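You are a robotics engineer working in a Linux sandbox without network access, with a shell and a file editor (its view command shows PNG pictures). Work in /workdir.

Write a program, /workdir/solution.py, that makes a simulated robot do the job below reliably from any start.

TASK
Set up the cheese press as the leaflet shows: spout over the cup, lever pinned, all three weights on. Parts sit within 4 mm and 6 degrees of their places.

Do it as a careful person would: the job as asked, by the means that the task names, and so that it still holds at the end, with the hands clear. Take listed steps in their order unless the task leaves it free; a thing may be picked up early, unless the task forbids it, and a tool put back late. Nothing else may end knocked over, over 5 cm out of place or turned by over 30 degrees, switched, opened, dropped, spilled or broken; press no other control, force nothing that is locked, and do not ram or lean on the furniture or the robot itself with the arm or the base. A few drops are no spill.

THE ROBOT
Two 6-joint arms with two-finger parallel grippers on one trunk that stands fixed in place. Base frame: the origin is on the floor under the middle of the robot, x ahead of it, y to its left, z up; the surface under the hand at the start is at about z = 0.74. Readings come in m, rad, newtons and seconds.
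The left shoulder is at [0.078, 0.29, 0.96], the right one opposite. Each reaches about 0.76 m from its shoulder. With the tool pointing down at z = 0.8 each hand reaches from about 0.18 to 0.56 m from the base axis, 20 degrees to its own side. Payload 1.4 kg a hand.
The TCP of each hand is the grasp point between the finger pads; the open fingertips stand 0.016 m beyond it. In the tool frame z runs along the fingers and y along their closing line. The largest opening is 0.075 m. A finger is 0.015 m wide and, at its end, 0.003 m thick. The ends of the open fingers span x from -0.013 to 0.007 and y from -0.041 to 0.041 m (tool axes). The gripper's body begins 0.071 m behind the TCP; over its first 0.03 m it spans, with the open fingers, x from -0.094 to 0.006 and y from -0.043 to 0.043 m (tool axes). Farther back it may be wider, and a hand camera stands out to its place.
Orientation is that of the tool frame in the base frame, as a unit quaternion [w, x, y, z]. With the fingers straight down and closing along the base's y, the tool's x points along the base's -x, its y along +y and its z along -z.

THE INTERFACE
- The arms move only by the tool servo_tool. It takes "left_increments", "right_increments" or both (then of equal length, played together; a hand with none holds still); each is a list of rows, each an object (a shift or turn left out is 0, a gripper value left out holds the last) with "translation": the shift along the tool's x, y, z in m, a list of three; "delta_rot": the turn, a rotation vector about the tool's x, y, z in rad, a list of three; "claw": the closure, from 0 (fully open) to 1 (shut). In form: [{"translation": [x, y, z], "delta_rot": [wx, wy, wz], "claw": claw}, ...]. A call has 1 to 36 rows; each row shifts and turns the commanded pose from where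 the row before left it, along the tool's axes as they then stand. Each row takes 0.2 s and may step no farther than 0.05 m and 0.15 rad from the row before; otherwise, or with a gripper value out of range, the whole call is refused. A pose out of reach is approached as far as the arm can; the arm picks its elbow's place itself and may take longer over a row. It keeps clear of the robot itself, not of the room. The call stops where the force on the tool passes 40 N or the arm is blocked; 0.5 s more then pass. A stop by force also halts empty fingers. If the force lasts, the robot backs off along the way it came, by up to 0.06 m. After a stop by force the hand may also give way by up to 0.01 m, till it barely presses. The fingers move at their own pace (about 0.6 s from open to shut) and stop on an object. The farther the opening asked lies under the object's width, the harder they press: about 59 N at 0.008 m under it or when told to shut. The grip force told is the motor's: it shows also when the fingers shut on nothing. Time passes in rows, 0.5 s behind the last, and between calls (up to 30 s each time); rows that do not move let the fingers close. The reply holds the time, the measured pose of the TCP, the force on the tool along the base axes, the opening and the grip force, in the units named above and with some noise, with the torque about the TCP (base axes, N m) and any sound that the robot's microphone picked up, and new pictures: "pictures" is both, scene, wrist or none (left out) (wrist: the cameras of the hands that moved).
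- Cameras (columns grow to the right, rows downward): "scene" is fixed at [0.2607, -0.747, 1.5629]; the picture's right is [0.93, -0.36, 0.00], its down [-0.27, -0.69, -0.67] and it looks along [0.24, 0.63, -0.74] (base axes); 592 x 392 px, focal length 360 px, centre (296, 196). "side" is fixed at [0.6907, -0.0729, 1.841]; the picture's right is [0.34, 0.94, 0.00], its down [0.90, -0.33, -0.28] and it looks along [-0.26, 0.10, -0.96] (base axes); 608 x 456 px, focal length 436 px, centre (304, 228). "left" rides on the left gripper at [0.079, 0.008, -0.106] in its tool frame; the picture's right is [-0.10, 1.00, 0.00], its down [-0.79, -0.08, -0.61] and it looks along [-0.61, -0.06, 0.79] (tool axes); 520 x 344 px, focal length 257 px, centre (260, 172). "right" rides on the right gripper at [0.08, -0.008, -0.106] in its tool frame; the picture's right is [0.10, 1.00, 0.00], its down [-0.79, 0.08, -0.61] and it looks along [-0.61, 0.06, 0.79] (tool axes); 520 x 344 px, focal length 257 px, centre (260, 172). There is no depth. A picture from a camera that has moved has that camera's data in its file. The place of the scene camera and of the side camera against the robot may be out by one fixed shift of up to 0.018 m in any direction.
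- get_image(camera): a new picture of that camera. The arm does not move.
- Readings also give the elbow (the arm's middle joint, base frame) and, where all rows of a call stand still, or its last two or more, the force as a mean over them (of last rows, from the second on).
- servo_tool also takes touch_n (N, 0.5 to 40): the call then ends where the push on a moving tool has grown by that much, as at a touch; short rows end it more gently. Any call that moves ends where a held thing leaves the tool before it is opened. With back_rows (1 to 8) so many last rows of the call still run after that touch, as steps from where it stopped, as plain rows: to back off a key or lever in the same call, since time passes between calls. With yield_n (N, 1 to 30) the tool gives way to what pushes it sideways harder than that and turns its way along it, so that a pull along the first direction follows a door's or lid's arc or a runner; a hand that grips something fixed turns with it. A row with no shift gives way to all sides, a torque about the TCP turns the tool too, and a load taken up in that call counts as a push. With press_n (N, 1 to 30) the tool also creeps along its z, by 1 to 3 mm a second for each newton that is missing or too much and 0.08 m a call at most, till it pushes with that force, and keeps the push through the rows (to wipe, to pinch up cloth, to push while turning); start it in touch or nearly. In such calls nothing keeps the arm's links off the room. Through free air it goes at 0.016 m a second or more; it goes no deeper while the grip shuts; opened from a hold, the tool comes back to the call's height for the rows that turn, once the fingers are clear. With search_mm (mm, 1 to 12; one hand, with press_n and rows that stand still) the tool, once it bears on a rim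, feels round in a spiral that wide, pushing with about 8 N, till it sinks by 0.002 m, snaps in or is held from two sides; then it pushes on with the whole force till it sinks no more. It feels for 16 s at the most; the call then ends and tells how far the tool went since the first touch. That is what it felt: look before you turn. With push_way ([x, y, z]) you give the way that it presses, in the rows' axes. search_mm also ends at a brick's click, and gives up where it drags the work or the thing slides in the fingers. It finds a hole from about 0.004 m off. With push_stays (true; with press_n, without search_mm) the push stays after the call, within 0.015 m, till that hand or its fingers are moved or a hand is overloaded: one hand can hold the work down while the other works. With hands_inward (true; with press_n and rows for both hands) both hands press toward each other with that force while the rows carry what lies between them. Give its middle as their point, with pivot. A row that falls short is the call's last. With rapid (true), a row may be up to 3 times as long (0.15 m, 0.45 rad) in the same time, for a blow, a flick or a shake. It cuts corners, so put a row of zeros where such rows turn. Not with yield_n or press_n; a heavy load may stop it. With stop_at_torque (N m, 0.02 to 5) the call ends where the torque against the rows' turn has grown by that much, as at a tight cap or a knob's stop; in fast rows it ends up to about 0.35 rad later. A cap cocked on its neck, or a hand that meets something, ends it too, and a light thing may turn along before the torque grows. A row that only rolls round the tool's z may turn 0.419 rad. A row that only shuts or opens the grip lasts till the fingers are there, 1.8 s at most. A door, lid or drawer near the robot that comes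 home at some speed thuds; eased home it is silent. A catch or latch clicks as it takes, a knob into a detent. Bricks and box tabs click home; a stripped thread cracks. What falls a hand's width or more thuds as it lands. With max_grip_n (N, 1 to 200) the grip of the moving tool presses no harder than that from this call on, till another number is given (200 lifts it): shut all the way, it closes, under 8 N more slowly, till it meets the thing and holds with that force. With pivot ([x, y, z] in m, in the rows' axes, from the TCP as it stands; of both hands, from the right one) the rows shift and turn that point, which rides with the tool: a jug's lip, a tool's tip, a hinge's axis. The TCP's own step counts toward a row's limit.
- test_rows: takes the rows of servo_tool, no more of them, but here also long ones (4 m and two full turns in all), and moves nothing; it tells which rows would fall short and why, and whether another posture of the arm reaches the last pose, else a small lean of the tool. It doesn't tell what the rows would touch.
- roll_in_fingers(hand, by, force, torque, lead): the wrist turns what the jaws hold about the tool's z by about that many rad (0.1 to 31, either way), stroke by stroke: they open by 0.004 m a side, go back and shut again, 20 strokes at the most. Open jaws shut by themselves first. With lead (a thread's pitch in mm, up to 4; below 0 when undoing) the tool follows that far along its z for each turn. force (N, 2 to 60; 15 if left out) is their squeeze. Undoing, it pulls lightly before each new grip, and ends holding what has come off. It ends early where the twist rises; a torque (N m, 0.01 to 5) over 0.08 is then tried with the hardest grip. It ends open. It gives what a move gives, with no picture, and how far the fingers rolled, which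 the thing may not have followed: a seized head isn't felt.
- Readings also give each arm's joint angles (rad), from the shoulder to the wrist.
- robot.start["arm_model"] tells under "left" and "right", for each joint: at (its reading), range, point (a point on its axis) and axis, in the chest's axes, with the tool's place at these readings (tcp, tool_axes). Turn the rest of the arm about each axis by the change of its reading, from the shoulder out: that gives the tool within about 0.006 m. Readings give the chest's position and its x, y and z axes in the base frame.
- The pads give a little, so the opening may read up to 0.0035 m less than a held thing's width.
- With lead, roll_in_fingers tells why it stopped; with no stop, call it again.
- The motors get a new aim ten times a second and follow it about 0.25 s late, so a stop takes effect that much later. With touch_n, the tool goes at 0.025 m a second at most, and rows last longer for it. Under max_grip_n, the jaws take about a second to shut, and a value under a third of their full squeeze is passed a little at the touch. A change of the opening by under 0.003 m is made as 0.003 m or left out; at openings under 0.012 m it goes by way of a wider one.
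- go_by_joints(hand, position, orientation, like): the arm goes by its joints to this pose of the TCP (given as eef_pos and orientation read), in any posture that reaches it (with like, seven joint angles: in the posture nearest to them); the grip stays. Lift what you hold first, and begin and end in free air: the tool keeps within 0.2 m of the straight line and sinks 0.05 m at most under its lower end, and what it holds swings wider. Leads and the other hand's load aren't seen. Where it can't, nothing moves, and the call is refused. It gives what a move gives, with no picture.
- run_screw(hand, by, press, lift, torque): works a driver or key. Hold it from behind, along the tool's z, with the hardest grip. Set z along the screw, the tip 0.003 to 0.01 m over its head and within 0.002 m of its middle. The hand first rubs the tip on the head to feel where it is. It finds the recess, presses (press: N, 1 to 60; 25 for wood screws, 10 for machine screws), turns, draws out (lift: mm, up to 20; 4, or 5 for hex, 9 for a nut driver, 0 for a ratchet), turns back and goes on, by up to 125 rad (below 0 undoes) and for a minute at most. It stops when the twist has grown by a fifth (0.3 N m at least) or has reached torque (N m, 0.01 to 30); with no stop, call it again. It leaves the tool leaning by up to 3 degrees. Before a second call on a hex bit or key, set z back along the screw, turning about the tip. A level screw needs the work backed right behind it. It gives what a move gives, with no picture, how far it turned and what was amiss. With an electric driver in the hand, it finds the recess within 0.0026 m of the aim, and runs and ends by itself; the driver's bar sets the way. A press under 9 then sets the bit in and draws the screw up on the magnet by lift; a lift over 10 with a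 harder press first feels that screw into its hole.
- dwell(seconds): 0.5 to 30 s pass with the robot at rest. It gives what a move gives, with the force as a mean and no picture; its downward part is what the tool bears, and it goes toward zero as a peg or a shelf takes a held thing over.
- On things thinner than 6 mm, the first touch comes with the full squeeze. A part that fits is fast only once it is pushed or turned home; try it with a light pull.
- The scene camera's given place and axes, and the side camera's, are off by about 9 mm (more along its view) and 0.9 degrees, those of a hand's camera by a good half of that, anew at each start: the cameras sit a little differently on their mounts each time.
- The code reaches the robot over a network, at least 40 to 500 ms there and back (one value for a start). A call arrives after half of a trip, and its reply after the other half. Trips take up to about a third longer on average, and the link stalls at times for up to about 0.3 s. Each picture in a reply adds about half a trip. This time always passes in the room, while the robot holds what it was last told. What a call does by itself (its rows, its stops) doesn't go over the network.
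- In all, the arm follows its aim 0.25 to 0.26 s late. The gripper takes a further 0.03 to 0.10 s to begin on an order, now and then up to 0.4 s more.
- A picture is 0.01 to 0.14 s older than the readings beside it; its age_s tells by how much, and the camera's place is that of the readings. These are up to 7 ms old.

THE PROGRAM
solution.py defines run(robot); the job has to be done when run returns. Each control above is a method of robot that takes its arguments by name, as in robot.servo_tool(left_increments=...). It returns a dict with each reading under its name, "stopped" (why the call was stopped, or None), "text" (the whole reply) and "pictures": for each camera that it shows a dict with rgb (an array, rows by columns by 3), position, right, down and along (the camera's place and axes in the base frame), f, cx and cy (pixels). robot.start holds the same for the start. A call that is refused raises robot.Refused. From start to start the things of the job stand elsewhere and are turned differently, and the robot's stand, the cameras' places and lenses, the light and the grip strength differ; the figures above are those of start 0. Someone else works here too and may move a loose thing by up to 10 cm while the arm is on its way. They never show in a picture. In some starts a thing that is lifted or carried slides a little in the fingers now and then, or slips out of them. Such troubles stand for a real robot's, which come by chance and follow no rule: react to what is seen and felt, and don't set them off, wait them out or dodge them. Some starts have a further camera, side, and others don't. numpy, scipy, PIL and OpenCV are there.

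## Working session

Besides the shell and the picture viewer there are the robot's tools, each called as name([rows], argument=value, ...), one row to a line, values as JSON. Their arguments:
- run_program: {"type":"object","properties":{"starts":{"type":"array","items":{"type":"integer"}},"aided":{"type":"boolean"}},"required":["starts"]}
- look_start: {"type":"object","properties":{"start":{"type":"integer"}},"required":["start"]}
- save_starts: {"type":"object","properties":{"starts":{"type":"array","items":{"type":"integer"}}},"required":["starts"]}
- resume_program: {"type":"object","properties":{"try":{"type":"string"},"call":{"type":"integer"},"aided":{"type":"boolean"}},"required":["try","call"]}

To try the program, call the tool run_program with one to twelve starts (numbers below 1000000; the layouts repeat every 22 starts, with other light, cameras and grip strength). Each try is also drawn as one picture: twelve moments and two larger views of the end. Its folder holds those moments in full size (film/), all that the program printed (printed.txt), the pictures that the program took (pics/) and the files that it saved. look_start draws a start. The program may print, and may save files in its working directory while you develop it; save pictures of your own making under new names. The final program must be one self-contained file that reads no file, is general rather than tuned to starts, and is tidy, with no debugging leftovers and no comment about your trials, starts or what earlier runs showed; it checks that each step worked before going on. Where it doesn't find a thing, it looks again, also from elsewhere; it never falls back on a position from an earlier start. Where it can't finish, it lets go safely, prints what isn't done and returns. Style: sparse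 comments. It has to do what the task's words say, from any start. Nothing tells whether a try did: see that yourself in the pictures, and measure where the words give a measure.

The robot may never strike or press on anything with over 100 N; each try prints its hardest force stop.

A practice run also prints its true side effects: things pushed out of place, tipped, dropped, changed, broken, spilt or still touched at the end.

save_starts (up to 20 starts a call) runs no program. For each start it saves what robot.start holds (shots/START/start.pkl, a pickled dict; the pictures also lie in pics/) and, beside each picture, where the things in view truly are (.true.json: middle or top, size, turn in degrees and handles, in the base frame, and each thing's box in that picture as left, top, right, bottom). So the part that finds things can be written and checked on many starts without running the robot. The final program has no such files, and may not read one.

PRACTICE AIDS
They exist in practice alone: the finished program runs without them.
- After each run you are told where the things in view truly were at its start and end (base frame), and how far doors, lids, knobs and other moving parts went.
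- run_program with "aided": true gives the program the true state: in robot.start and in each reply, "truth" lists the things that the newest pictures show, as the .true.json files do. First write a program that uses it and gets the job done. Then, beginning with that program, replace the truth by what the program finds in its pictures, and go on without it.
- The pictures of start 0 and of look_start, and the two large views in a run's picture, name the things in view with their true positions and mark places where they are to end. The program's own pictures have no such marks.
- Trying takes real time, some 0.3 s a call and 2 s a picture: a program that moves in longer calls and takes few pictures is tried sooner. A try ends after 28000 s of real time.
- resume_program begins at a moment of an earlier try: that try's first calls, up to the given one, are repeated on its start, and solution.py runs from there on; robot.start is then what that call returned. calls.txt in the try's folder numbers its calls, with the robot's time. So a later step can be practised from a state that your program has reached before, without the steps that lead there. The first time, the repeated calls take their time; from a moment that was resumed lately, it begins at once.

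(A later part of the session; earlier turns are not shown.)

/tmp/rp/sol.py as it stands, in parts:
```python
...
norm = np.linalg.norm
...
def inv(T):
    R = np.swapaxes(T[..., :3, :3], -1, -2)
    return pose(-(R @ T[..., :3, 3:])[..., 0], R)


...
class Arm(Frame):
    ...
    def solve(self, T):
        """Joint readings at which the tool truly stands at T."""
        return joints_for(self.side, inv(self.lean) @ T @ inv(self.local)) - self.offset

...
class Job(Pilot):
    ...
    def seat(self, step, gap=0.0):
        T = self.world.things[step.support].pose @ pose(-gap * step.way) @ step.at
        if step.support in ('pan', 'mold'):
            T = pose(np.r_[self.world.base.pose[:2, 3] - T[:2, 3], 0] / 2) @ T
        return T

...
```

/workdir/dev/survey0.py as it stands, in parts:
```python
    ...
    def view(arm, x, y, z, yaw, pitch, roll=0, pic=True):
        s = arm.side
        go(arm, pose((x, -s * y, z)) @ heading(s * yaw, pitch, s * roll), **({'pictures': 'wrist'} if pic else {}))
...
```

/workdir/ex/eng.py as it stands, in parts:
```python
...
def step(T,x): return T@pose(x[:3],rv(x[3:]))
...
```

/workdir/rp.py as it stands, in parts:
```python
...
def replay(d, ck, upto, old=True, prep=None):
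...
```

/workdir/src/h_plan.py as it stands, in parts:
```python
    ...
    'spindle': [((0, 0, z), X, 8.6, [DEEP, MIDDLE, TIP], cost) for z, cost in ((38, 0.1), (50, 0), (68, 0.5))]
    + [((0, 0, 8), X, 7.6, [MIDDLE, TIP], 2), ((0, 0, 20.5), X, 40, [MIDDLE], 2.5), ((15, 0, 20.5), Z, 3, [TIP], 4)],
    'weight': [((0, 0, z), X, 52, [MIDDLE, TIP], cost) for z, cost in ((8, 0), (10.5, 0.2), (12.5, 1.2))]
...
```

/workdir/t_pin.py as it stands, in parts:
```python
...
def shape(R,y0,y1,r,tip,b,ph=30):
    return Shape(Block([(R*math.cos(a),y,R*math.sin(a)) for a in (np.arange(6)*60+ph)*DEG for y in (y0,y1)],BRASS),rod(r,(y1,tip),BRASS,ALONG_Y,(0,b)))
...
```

```bash
cd /workdir && export OMP_NUM_THREADS=1 OPENBLAS_NUM_THREADS=1 && sed -i "s/((15, 0, 20.5), Z, 3, \[TIP\], 4)/((17, 0, 20.5), Z, 3, [TIP], 4)/" src/h_plan.py && cat > t_x2.py <<'E'
from rp import *
def prep(g):
    m=g['match']; last={}
    def match(view,thing,cov):
        r=m(view,thing,cov)
        key=(id(view),thing.name,g['_tap'].n)
        if r and not r.absent:
            z=np.linalg.solve(np.linalg.inv(cov+1e-12*np.eye(6))+r.information,r.gradient)
            l=last.setdefault(key,[]); l.append((r.share,z))
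            if len(l)==2 and (l[1][0]>max(.55,l[0][0]+.06)):
                P=thing.shape.skin[:12]; d=np.linalg.norm(g['apply'](g['nudge'](l[1][1]),P)-g['apply'](g['nudge'](l[0][1]),P),axis=1).max()
                print(g['_tap'].n,view.arm.name[0],thing.name,'held' if thing.holder else 'fit' if thing.fitted else '','%.2f -> %.2f'%(l[0][0],l[1][0]),'OLD' if l[1][0]>max(.62,l[0][0]+.1) else 'new','%.1f mm'%(d*1e3))
        return r
    g['match']=match
    F=g['Fit']; e=F.enter
    def enter(s):
        r=e(s); miss=(g['apply'](g['inv'](s.job.seat(s.step))@s.arm.tool,s.marks)-s.step.marks).mean(0)
        print('ENTER',s.thing.name,r,'lateral %.1f'%(1e3*np.linalg.norm(np.cross(miss,s.step.way)))); return r
    F.enter=enter
g,job=replay(sys.argv[1],0,1000,True,prep)
E
for p in "186 187 188 190 191" "192 193 194 195"; do (for s in $p; do RP=/tmp/rp$s python t_x2.py 022_start$s > /tmp/x$s.txt 2>&1; done) & done; wait; for s in 186 187 188 190 191 192 193 194 195; do echo "== $s"; grep -v ENTER /tmp/x$s.txt | tr '\n' '|' | cut -c1-900; echo; grep ENTER /tmp/x$s.txt | awk '{printf "%s%s ", $2, $NF}'; echo; done
```

```text
== 186
449 l spindle  0.55 -> 0.70 OLD 1.8 mm|

cup1.4 pan1.0 mold0.6 follower1.8 post0.9 bar0.5 plunger1.8 lever1.1 pin0.7 spindle1.5 weight2.0 weight1.8 weight0.4 
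== 187
64 l cup held 0.52 -> 0.59 new 1.2 mm|102 l mold held 0.57 -> 0.74 OLD 2.5 mm|160 r post held 0.46 -> 0.73 OLD 6.5 mm|176 l pan fit 0.22 -> 0.74 OLD 0.5 mm|238 r base  0.26 -> 0.76 OLD 2.6 mm|238 r bar held 0.40 -> 0.70 OLD 3.1 mm|238 r pin  0.19 -> 0.66 OLD 3.1 mm|270 l plunger held 0.75 -> 0.84 new 1.2 mm|365 r pin held 0.64 -> 0.90 OLD 1.1 mm|381 r spindle held 0.70 -> 0.77 new 2.7 mm|383 r spindle held 0.52 -> 0.68 OLD 5.8 mm|386 r spindle held 0.57 -> 0.80 OLD 4.5 mm|397 l spindle held 0.24 -> 0.78 OLD 4.1 mm|402 l lever fit 0.38 -> 0.96 OLD 2.3 mm|470 r base  0.76 -> 0.91 OLD 0.6 mm|

cup1.1 pan1.6 mold0.9 follower0.7 post0.3 bar0.9 plunger3.4 lever1.8 pin0.4 spindle1.9 weight1.3 weight1.3 weight1.3 
== 188
83 l pan held 0.19 -> 0.70 OLD 3.8 mm|202 l base  0.74 -> 0.81 new 0.9 mm|270 r plunger held 0.41 -> 0.76 OLD 6.1 mm|304 l plunger held 0.65 -> 0.75 OLD 1.6 mm|347 r base  0.74 -> 0.88 OLD 1.2 mm|418 r spindle  0.77 -> 0.83 new 1.8 mm|501 r spindle fit 0.76 -> 0.92 OLD 2.1 mm|505 r spindle fit 0.66 -> 0.75 new 0.2 mm|

cup0.6 pan1.8 mold0.9 follower2.6 post1.0 bar0.4 plunger4.1 lever1.1 pin0.6 spindle2.2 weight1.4 weight2.1 weight0.6 
== 190
84 l pan  0.59 -> 0.69 new 2.5 mm|211 r bar  0.71 -> 0.86 OLD 2.9 mm|236 l bar held 0.74 -> 0.90 OLD 4.3 mm|280 l plunger  0.73 -> 0.79 new 0.9 mm|302 l plunger held 0.69 -> 0.77 new 1.1 mm|357 r pin  0.77 -> 0.84 new 0.5 mm|

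cup0.3 pan1.8 mold1.8 follower0.9 post0.5 bar0.6 plunger2.7 lever0.9 pin0.5 spindle1.3 weight2.2 weight0.6 weight1.3 
== 191
78 l cup held 0.49 -> 0.60 new 1.3 mm|255 r bar held 0.70 -> 0.81 OLD 2.0 mm|434 r spindle held 0.68 -> 0.77 new 3.8 mm|435 l spindle held 0.47 -> 0.62 new 6.2 mm|442 r spindle held 0.68 -> 0.81 OLD 3.3 mm|443 l spindle held 0.49 -> 0.63 OLD 1.0 mm|447 r post fit 0.21 -> 0.77 OLD 1.9 mm|Trouble spindle: no way to grip it|

cup2.3 pan0.9 mold1.8 follower1.4 post0.8 bar1.0 plunger2.0 lever0.7 pin0.8 spindle9.7 
== 192
218 l base  0.68 -> 0.76 new 0.5 mm|218 l lever  0.25 -> 0.83 OLD 2.4 mm|221 r spindle  0.27 -> 0.63 OLD 3.4 mm|264 r bar held 0.60 -> 0.82 OLD 1.7 mm|269 r base  0.55 -> 0.86 OLD 1.2 mm|311 l plunger held 0.70 -> 0.80 new 1.5 mm|353 r base  0.65 -> 0.80 OLD 1.1 mm|397 r rack  0.31 -> 0.77 OLD 3.5 mm|431 r bar fit 0.10 -> 0.58 new 0.7 mm|445 l lever fit 0.53 -> 0.86 OLD 1.8 mm|538 l pin fit 0.65 -> 0.74 new 0.4 mm|

cup1.7 pan1.2 mold2.9 mold2.0 follower1.6 post1.5 bar1.3 plunger2.2 lever1.3 pin0.2 spindle0.9 weight1.3 weight0.3 weight1.5 
== 193
68 l cup held 0.49 -> 0.55 new 0.4 mm|180 l post held 0.68 -> 0.82 OLD 1.7 mm|227 r bar held 0.72 -> 0.85 OLD 1.5 mm|311 l lever  0.62 -> 0.89 OLD 4.6 mm|446 r spindle held 0.65 -> 0.82 OLD 3.1 mm|558 l pin fit 0.50 -> 0.62 new 0.4 mm|

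cup2.2 pan1.2 mold0.6 follower1.3 post0.4 bar1.4 plunger3.8 lever1.6 pin0.7 spindle1.3 weight1.1 weight1.9 weight1.9 
== 194
84 r cup  0.56 -> 0.62 new 1.3 mm|93 l pan held 0.63 -> 0.73 new 5.7 mm|105 l pan held 0.57 -> 0.73 OLD 2.3 mm|197 r post  0.72 -> 0.80 new 1.4 mm|224 l base  0.67 -> 0.76 new 0.8 mm|229 l base  0.68 -> 0.77 new 0.9 mm|278 r base  0.64 -> 0.91 OLD 1.6 mm|289 r plunger  0.77 -> 0.85 new 1.1 mm|385 r pin  0.25 -> 0.81 OLD 2.3 mm|391 r base  0.36 -> 0.75 OLD 5.3 mm|443 l lever held 0.61 -> 0.81 OLD 1.8 mm|505 l lever fit 0.67 -> 0.81 OLD 0.7 mm|

cup1.9 cup1.6 pan3.3 mold2.6 follower0.7 post0.6 bar1.1 plunger2.6 lever0.1 pin0.5 spindle0.8 weight2.6 weight1.4 weight1.5 
== 195
123 l mold held 0.21 -> 0.82 OLD 6.7 mm|269 r plunger held 0.77 -> 0.86 new 0.2 mm|352 r base  0.71 -> 0.79 new 0.5 mm|394 r spindle  0.78 -> 0.87 new 1.9 mm|419 l lever fit 0.69 -> 0.78 new 0.5 mm|419 l spindle held 0.70 -> 0.76 new 0.4 mm|

cup0.6 pan0.8 mold4.1 mold1.4 follower1.0 post0.9 bar0.4 plunger1.0 lever0.7 pin0.9 spindle1.6 weight0.9 weight1.7 weight1.8 
```

```bash
cd /workdir && export OMP_NUM_THREADS=1 OPENBLAS_NUM_THREADS=1 && diff -r /tmp/src_022 src | head -150
```

```text
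diff -r /tmp/src_022/c_world.py src/c_world.py
63c63
<         self.share, self.votes = None, 0.0
---
>         self.share, self.votes, self.origin = None, 0.0, None
diff -r /tmp/src_022/g_room.py src/g_room.py
6a7
> RISES = pose(np.array([(0, 0, 40), (-20, 0, 30), (0, 20, 30), (0, -20, 30)]) * MM)
104a106
>         """Postures that lead up from q, straight where that is free."""
106,115c108,113
<         tool = arm.frames(q)[6]
<         while lowest(arm, stairs[-1]) < CRUISE and len(stairs) < 9:
<             tool = shift(z=40) @ tool
<             higher = arm.solve(tool)
<             if slack(higher) < 0.08:
<                 higher = stairs[-1] - [0, 0.08, 0, 0, 0, 0]
<                 tool = arm.frames(higher)[6]
<             if not self.clear(stairs[-1], higher):
<                 break
<             stairs.append(higher)
---
>         while q is not None and lowest(arm, q) < CRUISE and len(stairs) < 9:
>             steps = arm.solve(RISES @ arm.frames(q)[6] @ arm.local)
>             if slack(steps[0]) < 0.08:
>                 steps[0] = q - [0, 0.08, 0, 0, 0, 0]
>             q = next((step for step in steps if self.clear(q, step)), None)
>             stairs += [q] * (q is not None)
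diff -r /tmp/src_022/h_plan.py src/h_plan.py
30c30
<     + [((0, 0, 8), X, 7.6, [MIDDLE, TIP], 2), ((0, 0, 20.5), X, 40, [MIDDLE], 2.5)],
---
>     + [((0, 0, 8), X, 7.6, [MIDDLE, TIP], 2), ((0, 0, 20.5), X, 40, [MIDDLE], 2.5), ((17, 0, 20.5), Z, 3, [TIP], 4)],
123,124c123,125
<     x, y, yaw = grid(np.arange(0.26, 0.56, 0.04), np.arange(-0.44, 0.45, 0.04),
<                      np.arange(0, 360, 20 if len(turns) < 24 or abs(rest[2, 2]) < 0.9 else 360) * DEG).T
---
>     ahead, wide, pitch, margin = (0.64, 0.52, 10, 0.012) if thing.awkward else (0.56, 0.44, 20, 0.02)
>     x, y, yaw = grid(np.arange(0.26, ahead, 0.04), np.arange(-wide, wide + 0.01, 0.04),
>                      np.arange(0, 360, pitch if len(turns) < 24 or abs(rest[2, 2]) < 0.9 else 360) * DEG).T
131c132
<     index = np.flatnonzero((gaps > 0.02) & (world.top.beyond(P).max(1) < -0.02) & off_the_press)
---
>     index = np.flatnonzero((gaps > margin) & (world.top.beyond(P).max(1) < -0.02) & off_the_press)
134,135c135,136
<     for ahead in () if takers else (0.05, 0.1, 0.15):
<         total += 1 - clearances(thing, P[index] + ahead * X) / FAR
---
>     for farther in () if takers else (0.05, 0.1, 0.15):
>         total += 1 - clearances(thing, P[index] + farther * X) / FAR
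266c267
< def plan(thing, goal, carry, lift, fitters, dislike=lambda tools: 0):
---
> def plan(thing, goal, carry, lift, fitters, dislike, askew):
271c272
<     finals = {arm: berths(arm, thing, goal, grips_for(thing), carry) for arm in fitters}
---
>     finals = {arm: berths(arm, thing, goal, grips_for(thing), carry, askew) for arm in fitters}
278c279
<             final = berths(arm, thing, goal, own, carry) if holder else finals[arm]
---
>             final = berths(arm, thing, goal, own, carry, askew) if holder else finals[arm]
291,293d291
<             if holder and not fitters and not any(np.isfinite(move.cost) for move in more):
<                 from_above = np.where(grips_for(thing).poses[:, 2, 2] < -0.7, 0, np.inf)
<                 more = list(handovers(thing, holder, givers[holder], cheapest(grips_for(thing), from_above, 30)[0]))
diff -r /tmp/src_022/j_job.py src/j_job.py
50a51,54
>     def miss(self):
>         return (apply(inv(self.job.seat(self.step)) @ self.arm.tool, self.marks) - self.step.marks).mean(0)
> 
>     @property
52c56,61
<         return -(apply(inv(self.job.seat(self.step)) @ self.arm.tool, self.marks) - self.step.marks).mean(0) @ self.step.way
---
>         return -self.miss @ self.step.way
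> 
>     @property
>     def seated(self):
>         """Whether the part is all the way down, and in its place rather than beside it."""
>         return self.gap < 3 * MM and norm(np.cross(self.miss, self.step.way)) < 5.5 * MM
149c158
<                 return self.gap < 3 * MM
---
>                 return self.seated
173c182
<                 if self.gap < 3 * MM:
---
>                 if self.seated:
307a317,318
>         else:
>             thing.origin = T
418c429
<     def choose(self, thing, goal, carry, lift, fitters):
---
>     def choose(self, thing, goal, carry, lift, fitters, askew=False):
421c432
<             move = plan(thing, goal, carry, lift, fitters, self.dislike)
---
>             move = plan(thing, goal, carry, lift, fitters, self.dislike, askew)
425a437,441
>     def way_back(self, thing):
>         """The next move that returns a held thing to where it was picked up."""
>         move = self.choose(thing, shift(z=3) @ thing.origin, LIFT, LIFT, self.world.arms, True)
>         return move._replace(kind='relay', at=thing.origin) if move and move.kind == 'fit' else move
> 
433c449,451
<         move = self.choose(thing, seat, carry, lift, fitters) or holder and self.choose(thing, seat, carry, lift, [])
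---
>         move = self.choose(thing, seat, carry, lift, fitters)
>         if holder and not move:
>             move = fitters and self.choose(thing, seat, carry, lift, []) or self.way_back(thing)
```

```bash
cd /workdir && wc -l src/*.py && grep -n "5.5 \* MM" src/*.py && grep -n "SLIPS\|0.62" src/*.py
```

```text
   173 src/a_geometry.py
   250 src/b_shapes.py
   252 src/c_world.py
    41 src/d_body.py
   363 src/e_vision.py
   259 src/f_search.py
   175 src/g_room.py
   293 src/h_plan.py
   291 src/i_pilot.py
   650 src/j_job.py
  2747 total
src/j_job.py:61:        return self.gap < 3 * MM and norm(np.cross(self.miss, self.step.way)) < 5.5 * MM
src/j_job.py:310:        if not -5.5 * MM < arm.width - berth.width < 4 * MM:
src/e_vision.py:253:SLIPS = (0.03, 0.1), (0.3, 0.3), (1, 0.33)
src/e_vision.py:265:    for scale, gain in SLIPS if best and slip is not None else ():
src/e_vision.py:268:            if other and not other.absent and other.share > (0.5 if best.absent else max(0.62, best.share + gain)):
src/i_pilot.py:198:        return Q[(lowest(arm, Q) > CRUISE + 0.01) & (T[:, 0, 3] < 0.62) & (T[:, 2, 2] < -0.6)]
```

```bash
cd /workdir && cat src/e_vision.py
```

```text
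# ------------------------------------------------------------------- vision

class Eye:
    """A hand camera at some pose, and what stands in its way."""

    def __init__(self, world, arm, tool, width):
        self.world, self.arm = world, arm
        self.f, self.centre, self.size = arm.lens
        self.pose = tool @ arm.camera.local
        self.fingers = finger_poses(tool, width)
        other = world.other(arm)
        self.beads = body_beads(other.links, other.width)

    def pixels(self, P):
        return self.centre + self.f * P[..., :2] / np.maximum(P[..., 2:], 1e-3)

    def rays(self, rows_columns):
        uv = rows_columns[:, ::-1]
        return np.c_[(uv - self.centre) / self.f, np.ones(len(uv))] @ self.pose[:3, :3].T

    def ground(self, rows_columns):
        D = self.rays(rows_columns)
        return self.pose[:2, 3] + D[:, :2] * (TABLE - self.pose[2, 3]) / np.minimum(D[:, 2:], -0.01)

    def shows(self, P, screens):
        """Indices of the points that are in the picture and not behind anything."""
        C = apply(inv(self.pose), P)
        uv, eye = self.pixels(C), self.pose[:3, 3]
        index = np.flatnonzero((C[:, 2] > 0.03) & (uv > 4).all(1) & (uv < self.size - 5).all(1))
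        for shape, T, grow in screens:
            near = index[self.grazes(P[index], apply(T, shape.middle)[None], shape.radius)]
            if len(near):
                back = inv(T)
                index = np.setdiff1d(index, near[shape.hides(apply(back, P[near]), apply(back, eye), grow)], True)
        return index[~self.grazes(P[index], self.beads, RADII + 2 * MM)]

    def grazes(self, P, centres, radii):
        eye = self.pose[:3, 3]
        ray, off = P - eye, centres - eye
        length, along = (ray * ray).sum(1)[:, None], ray @ off.T
        t = np.clip(along / length, 0, 1)
        return ((off * off).sum(1) - 2 * t * along + t * t * length < radii ** 2).any(1)

    def screens(self, without=None):
        return ([(FINGER, T, 1.2 * MM) for T in self.fingers] + [(SHELF, EYE, 0.0)]
                + [(t.shape, t.pose, 0.3 * MM) for t in self.world.known() if t is not without])

    def sight(self, shape, T, screens, most=260):
        return Sight(self, shape, T, screens + [(shape, T, -0.2 * MM)], most)


class Sight:
    """The edges of one shape that one camera should see."""

    def __init__(self, eye, shape, T, screens, most):
        self.eye, self.shape, self.T, self.screens = eye, shape, T, screens
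        self.M = inv(eye.pose) @ T
        rows, weight, rim = shape.features(inv(self.M)[:3, 3])
        stride = max(1, len(rows) // (3 * most))
        index = np.arange(0, len(rows), stride)
        index = index[eye.shows(apply(T, rows[index, 0]), screens)]
        if len(index) > most:
            stride *= len(index) / most
            index = index[np.linspace(0, len(index) - 1, most).astype(int)]
        self.rows, self.rim = rows[index], rim[index]
        self.length = np.minimum(self.project(np.zeros(6))[3] * stride, 12)
        self.weight = weight[index] * self.length

    def motion(self, P, z):
        """Pixels of points of the shape, and how they move with its twist."""
        M = self.M @ nudge(z)
        C = apply(M, P)
        D = np.zeros((len(P), 2, 3))
        D[:, 0, 0] = D[:, 1, 1] = 1
        D[:, :, 2] = -C[:, :2] / C[:, 2:]
        D = D * (self.eye.f / C[:, 2])[:, None, None] @ M[:3, :3]
        return self.eye.pixels(C), np.concatenate([D, -D @ skew(P)], 2)

    def project(self, z):
        uv, J = self.motion(self.rows[:, 0], z)
        along = (J[:, :, :3] @ self.rows[:, 1, :, None])[..., 0]
        normal = unit(along[:, ::-1] * [-1, 1])
        out = (J[:, :, :3] @ self.rows[:, 2:].sum(1)[:, :, None])[..., 0]
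        normal *= np.where((normal * out).sum(1) < 0, -1, 1)[:, None]
        return uv, normal, J, norm(along, axis=1) * STEP

    def rates(self, z):
        uv, normal, J, _ = self.project(z)
        return uv, normal, (normal[:, None] @ J)[:, 0]

    def bare(self, z):
        """The share of the shape's surface at which the picture shows only the table."""
        P = apply(self.T @ nudge(z), self.shape.skin)
        P = P[self.eye.shows(P, self.screens[:-1])]
        u, v = self.eye.pixels(apply(inv(self.eye.pose), P)).round().astype(int).T
        return self.eye.green()[v, u].sum() / (len(P) + 25)


class View(Eye):
    """A picture that was taken."""

    def __init__(self, world, arm, picture):
        super().__init__(world, arm, arm.tool, arm.width)
        self.rgb = picture['rgb']
        self.image = cv2.GaussianBlur(self.rgb.astype(np.float32), (0, 0), 0.6)
        self.painted = None

    def labels(self):
        """The tint of each pixel, judged against the table's."""
        if self.painted is None:
            r, g, b = np.moveaxis(np.log(self.image + 4) - self.arm.table, -1, 0)
            red, blue = r - g, b - g
            grey, wood = (blue > 0.07) & (red < 0.32), (red > 0.6) | (red > 0.44) & (blue + 1.1 * red > 0.34)
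            burnt = (self.image[..., 0] > 205) & (self.image[..., 2] > 140)
            self.painted = np.select(
                [(red < 0.09) & (np.abs(blue + 0.03) < 0.15) & (g < 0.6) & ~burnt, blue - red > 0.3, grey & (g < -0.12), grey,
                 burnt, blue + 1.1 * red < 0.05, (red > 0.32) & (g < -0.3), wood],
                [GREEN, BLUE, BLACK, WHITE, PALE, BRASS, DARK, RED], PALE).astype(np.uint8)
        return self.painted

    def green(self):
        return cv2.erode(np.uint8(self.labels() == GREEN), np.ones((5, 5), np.uint8))

    @functools.lru_cache(5)
    def edge_maps(self):
        """Edge strength in eight directions, at three degrees of blur."""
        gx, gy = (cv2.Sobel(self.image, cv2.CV_32F, *d) / 8 for d in ((1, 0), (0, 1)))
        xx, yy, xy = (np.einsum('ijk,ijk->ij', a, b) for a, b in ((gx, gx), (gy, gy), (gx, gy)))
        power = [np.sqrt(np.maximum(c * c * xx + s * s * yy + 2 * c * s * xy, 0))
                 for c, s in ((math.cos(a), math.sin(a)) for a in np.arange(8) * math.pi / 8)]
        strength, maps = [np.clip((power[k] - 1.7 * power[k - 4] - 3) / 15, 0, 1) for k in range(8)], {}
        for r in (1, 3, 6):
            disc = cv2.getStructuringElement(cv2.MORPH_ELLIPSE, (2 * r + 1,) * 2)
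            wide = [cv2.GaussianBlur(cv2.dilate(s, disc), (0, 0), 0.7 * r) for s in strength]
            layers = np.stack([m - 0.7 * cv2.blur(m, (41, 41)) for m in wide]).astype(np.float16)
            maps[r] = np.pad(layers, ((0, 0), (1, 1), (1, 1)), constant_values=0.1)
        return maps

    def nearest_edge(self, uv, normal, reach):
        """Offset of the likeliest edge along each normal, and how clear it is."""
        d = np.arange(-reach - 1.5, reach + 1.6, 0.5)
        profile = 0
        for side in (-1, 0, 1):
            X = ((uv + side * normal[:, ::-1] * [1, -1])[:, None] + d[:, None] * normal[:, None]).astype(np.float32)
            profile = profile + cv2.remap(self.image, X[..., 0], X[..., 1], cv2.INTER_LINEAR,
                                          borderMode=cv2.BORDER_REPLICATE) / 3
        G = norm(profile[:, 4:] - profile[:, :-4], axis=2) / 2
        d, middle = d[3:-3], G[:, 1:-1]
        peak = (middle >= G[:, :-2]) & (middle > G[:, 2:]) & (middle > 4.5)
        merit = peak * np.minimum(middle, 25) * np.exp(-(d / reach) ** 2)
        i, j = np.arange(len(uv)), merit.argmax(1)
        a, b, c = G[i, j], G[i, j + 1], G[i, j + 2]
        offset = d[j] + 0.25 * np.clip((a - c) / np.minimum(a - 2 * b + c, -1e-6), -1, 1)
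        return offset, (merit.max(1) > 0) * np.minimum(b / 14, 1)


def about_middle(shape, T, cov):
    """A covariance along the room's axes at the shape's middle, as one of its own twist."""
    A = adjoint(inv(T) @ pose(apply(T, shape.middle)))
    return A @ cov @ A.T


def root(cov):
    values, vectors = np.linalg.eigh(cov)
    return vectors * np.sqrt(np.maximum(values, 0))


def anneal(sights, cov, random, tries=3000):
    """The twist within cov that lays the edges best onto those in the pictures."""
    L, total = root(cov), sum(s.weight.sum() for s in sights)
    picks = [random.choice(len(s.rows), max(1, int(160 * s.weight.sum() / total)), p=s.weight / s.weight.sum())
             for s in sights]

    def linear(x):
        for s, i in zip(sights, picks):
            uv, normal, J, _ = s.project(L @ x)
            way = np.round(np.arctan2(normal[i, 1], normal[i, 0]) * 8 / math.pi).astype(int) % 8
            yield s.eye, uv[i] - J[i] @ L @ x, way, J[i].reshape(-1, 6) @ L

    def score(X, blur):
        merit = -0.5 * (X * X).sum(1)
        for view, uv, way, J in parts:
            U = np.clip(uv + (X @ J.T).reshape(len(X), -1, 2) + 1.5, 0, view.size + 1).astype(int)
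            merit += 0.6 * view.edge_maps()[blur][way, U[..., 1], U[..., 0]].sum(1, dtype=np.float32)
        return merit

    parts = list(linear(np.zeros(6)))
    J = np.concatenate([p[3] for p in parts])
    _, gain, axes = np.linalg.svd(J / math.sqrt(len(J) / 2), full_matrices=False)
    X = 1.2 * random.standard_normal((int(tries * np.clip(gain[0] / 10, 0.2, 4)), 6))
    for blur, pixels, keep in ((6, 4, 150), (6, 3, 100), (3, 2, 60), (3, 1.5, 40), (1, 1, 20), (1, 0.6, 10)):
        if blur < 6 or gain[0] > 4:
            X = X[np.argsort(-score(X, blur))[:keep]]
            if gain[0] > 10 and blur == 3:
                parts = list(linear(X[0]))
            Y = np.repeat(X, 600 // keep, 0)
            X = np.r_[X, Y + (random.standard_normal(Y.shape) * np.minimum(pixels / (gain + 1e-9), 0.5)) @ axes]
    return L @ X[score(X, 1).argmax()]


EDGE_TRUST, SWELL = 0.3, 0.2


def align(sights, cov, z, mean=np.zeros(6)):
    """Refines a twist on the nearest edges; also gives its information and the share of edges found.

    A seventh unknown lets the whole outline swell or shrink a little, as it does with blur and shade."""
    z, mean, cov = np.r_[z, 0], np.r_[mean, 0], block_diag(cov, 1)
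    for reach in (3.5, 2.5, 2, 2):
        found = []
        for s in sights:
            uv, normal, A = s.rates(z[:6])
            A = np.c_[A, s.rim * np.hypot(SWELL, SWELL * MM * norm(A[:, :3], axis=1))]
            offset, clear = s.eye.nearest_edge(uv + z[6] * A[:, 6:] * normal, normal, reach)
            found.append((A, offset + A @ z, clear * s.weight))
        A, target, weight = (np.concatenate(column) for column in zip(*found))
        for _ in range(3):
            miss = target - A @ z
            W = EDGE_TRUST * weight / (1 + (miss / (0.4 * reach)) ** 2) ** 2
            information, gradient = A.T @ (A * W[:, None]), A.T @ (W * target)
            z = mean + cov @ np.linalg.solve(np.eye(7) + information @ cov, gradient - information @ mean)
    hits, tied = weight * np.exp(-(target - A @ z) ** 2), information[:6, 6] / (information[6, 6] + 1)
    return (z[:6], information[:6, :6] - np.outer(tied, information[6, :6]), gradient[:6] - tied * gradient[6],
            hits.sum() / sum(s.weight.sum() for s in sights))


def blur_of(sight, cov):
    """How far, in pixels, the edges may be from where they are expected."""
    A = sight.rates(np.zeros(6))[2]
    return math.sqrt(np.average(((A @ cov) * A).sum(1), weights=sight.weight))


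Match = namedtuple('Match', 'share absent information gradient')


def match(view, thing, cov):
    """How a thing fits a picture near where it is expected; None if too little of it is in view."""
    sight, z = view.sight(thing.shape, thing.pose, view.screens(thing)), np.zeros(6)
    if sight.weight.sum() < 40:
        return None
    if blur_of(sight, cov) > 1.3:
        z = anneal([sight], cov, view.world.random)
        moved = view.sight(thing.shape, thing.pose @ nudge(z), sight.screens[:-1])
        if moved.weight.sum() < 40:
            return None
        sight.rows, sight.weight, sight.rim = moved.rows, moved.weight, moved.rim
    z, information, gradient, share = align([sight], cov, z)
    absent = sight.bare(z) > (0.3 if thing.kind == 'pan' else 0.06) or share < 0.12 and sight.weight.sum() > 120
    return Match(share, absent, information, gradient)


SLIPS = (0.03, 0.1), (0.3, 0.3), (1, 0.33)
END_FOR_END, GOOD_SHARE = rot(2, math.pi), 0.55


def track(view, thing, slip=None, content=0.35, least=0.35):
    """Updates the filter from one thing in one picture. True: seen, False: not there, None: can't tell.

    The farther it would have slipped, the better it has to fit there."""
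    camera = view.arm.camera
    view.pose, view.fingers = camera.pose, finger_poses(view.arm.tool, view.arm.width)
    cov = thing.doubt(camera)
    best, thing.share, slipped = match(view, thing, cov), 0.0, 0
    for scale, gain in SLIPS if best and slip is not None else ():
        if best.absent or best.share < min(content, 0.95 - gain):
            other = match(view, thing, cov + scale * slip)
            if other and not other.absent and other.share > (0.5 if best.absent else max(0.62, best.share + gain)):
                best, slipped = other, scale
    if slipped:
        thing.loosen(slipped * slip)
    if best:
        thing.share = best.share
    if not best or best.absent or best.share < least:
        return False if best and best.absent else None
    floor = about_middle(thing.shape, thing.pose, spread(2.5, 1) if thing.kind in ('rack', 'leaflet') else spread(0.15, 0.06))
    damping = np.linalg.inv(np.eye(6) + best.information @ floor)
    view.world.learn(thing, camera, damping @ best.information, damping @ best.gradient)
    return True


def edge_votes(sight):
    """For each edge sample, how much the picture speaks for it or against it."""
    if not len(sight.rows):
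        return np.zeros(0)
    offset, clear = sight.eye.nearest_edge(*sight.rates(np.zeros(6))[:2], 2)
    return sight.weight * (clear * np.exp(-offset ** 2 / 1.5) - 0.4)


def holes_agree(view, lever):
    """How much better the lever's holes fit a picture as it is thought to lie than end for end."""
    votes = []
    for T in (lever.pose, lever.pose @ END_FOR_END):
        sight = view.sight(lever.shape, T, view.screens(lever), 3000)
        hole = (np.abs(np.abs(sight.rows[:, 0, 0]) - 0.1455) < 0.006) & (np.abs(sight.rows[:, 1, 0]) < 0.999)
        votes.append(edge_votes(sight) @ hole)
    return votes[0] - votes[1]


def follow_spout(view, pan):
    """Turns the pan to where a picture shows its spout, if that is missing where it should be."""
    def votes(turn):
        T = pan.pose @ turn
        return edge_votes(Sight(view, SPOUT, T, view.screens(pan) + [(pan.shape, T, -0.2 * MM)], 100)).sum()

    if votes(EYE) < -8:
        turn = max(rot(2, np.arange(-90, 91, 1.5) * DEG), key=votes)
        if votes(turn) > 18:
            pan.local = pan.local @ turn
            pan.unsettle(0, (0, 0, 2))


def finger_slip(thing):
    A = adjoint(inv(thing.local))
    return A @ spread((6, 1, 6), (3, 12, 3)) @ A.T


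def regain(view, thing):
    """Looks whether a held thing has slid or swung far, or the base has been shifted with all it bears."""
    local, cov, best = thing.local, view.world.cov.copy(), (max(0.6, thing.share + 0.2), None)
    if thing.holder:
        slides = pose(grid(np.arange(-45, 46, 15), (0,), np.arange(-45, 46, 15)) * MM)
        starts, slip = np.r_[rot(1, np.array([20, -20, 40, -40, 60, -60, 85, -85]) * DEG), slides] @ local, finger_slip(thing)
        pads = grid((-8 * MM, 2 * MM), (thing.holder.width / 2,), (-8 * MM, 0, 10 * MM))
        starts = starts[gaps_to(thing.shape, EYE, apply(inv(starts), pads), 0) < 5 * MM]
    else:
        x, y, yaw = grid(np.arange(-0.1, 0.11, 0.04), np.arange(-0.1, 0.11, 0.04), (-0.35, 0, 0.35)).T
        starts, slip = local @ pose(np.c_[x, y, 0 * x]) @ rot(2, yaw), spread((15, 15, 0.2), (0.1, 0.1, 7))
    for thing.local in starts:
        found = match(view, thing, thing.doubt(view.arm.camera) + slip)
        if found and not found.absent and found.share > best[0]:
            best = found.share, thing.local
    if best[1] is not None:
        thing.local = best[1]
        thing.loosen(slip)
        if track(view, thing, least=0.6):
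            return True
    thing.local, view.world.cov = local, cov
    return False


class Jaws:
    """The outline of the open fingers, as a shape."""

    def __init__(self, width):
        rows = np.concatenate([edge_rows(stations(a, b), unit(b - a), UP, UP)
                               for a, b in zip(FINGER_OUTLINE, FINGER_OUTLINE[1:])])
        rows[:, 0, 1] += width / 2
        self.rows = np.r_[rows, rows * [1, -1, 1]]

    def features(self, eye):
        return self.rows, np.full(len(self.rows), 0.7), np.zeros(len(self.rows), bool)


def find_mount(view):
    """Learns from the fingers how the camera sits on the hand."""
    arm = view.arm
    sight = Sight(view, Jaws(arm.width), arm.tool, [], 260)
    cov = arm.doubt(arm.camera)
    z = anneal([sight], 2.5 * cov, view.world.random, 8000)
    z, information, gradient, share = align([sight], cov, z)
    if share > 0.6:
        view.world.learn(arm, arm.camera, information, gradient)
```

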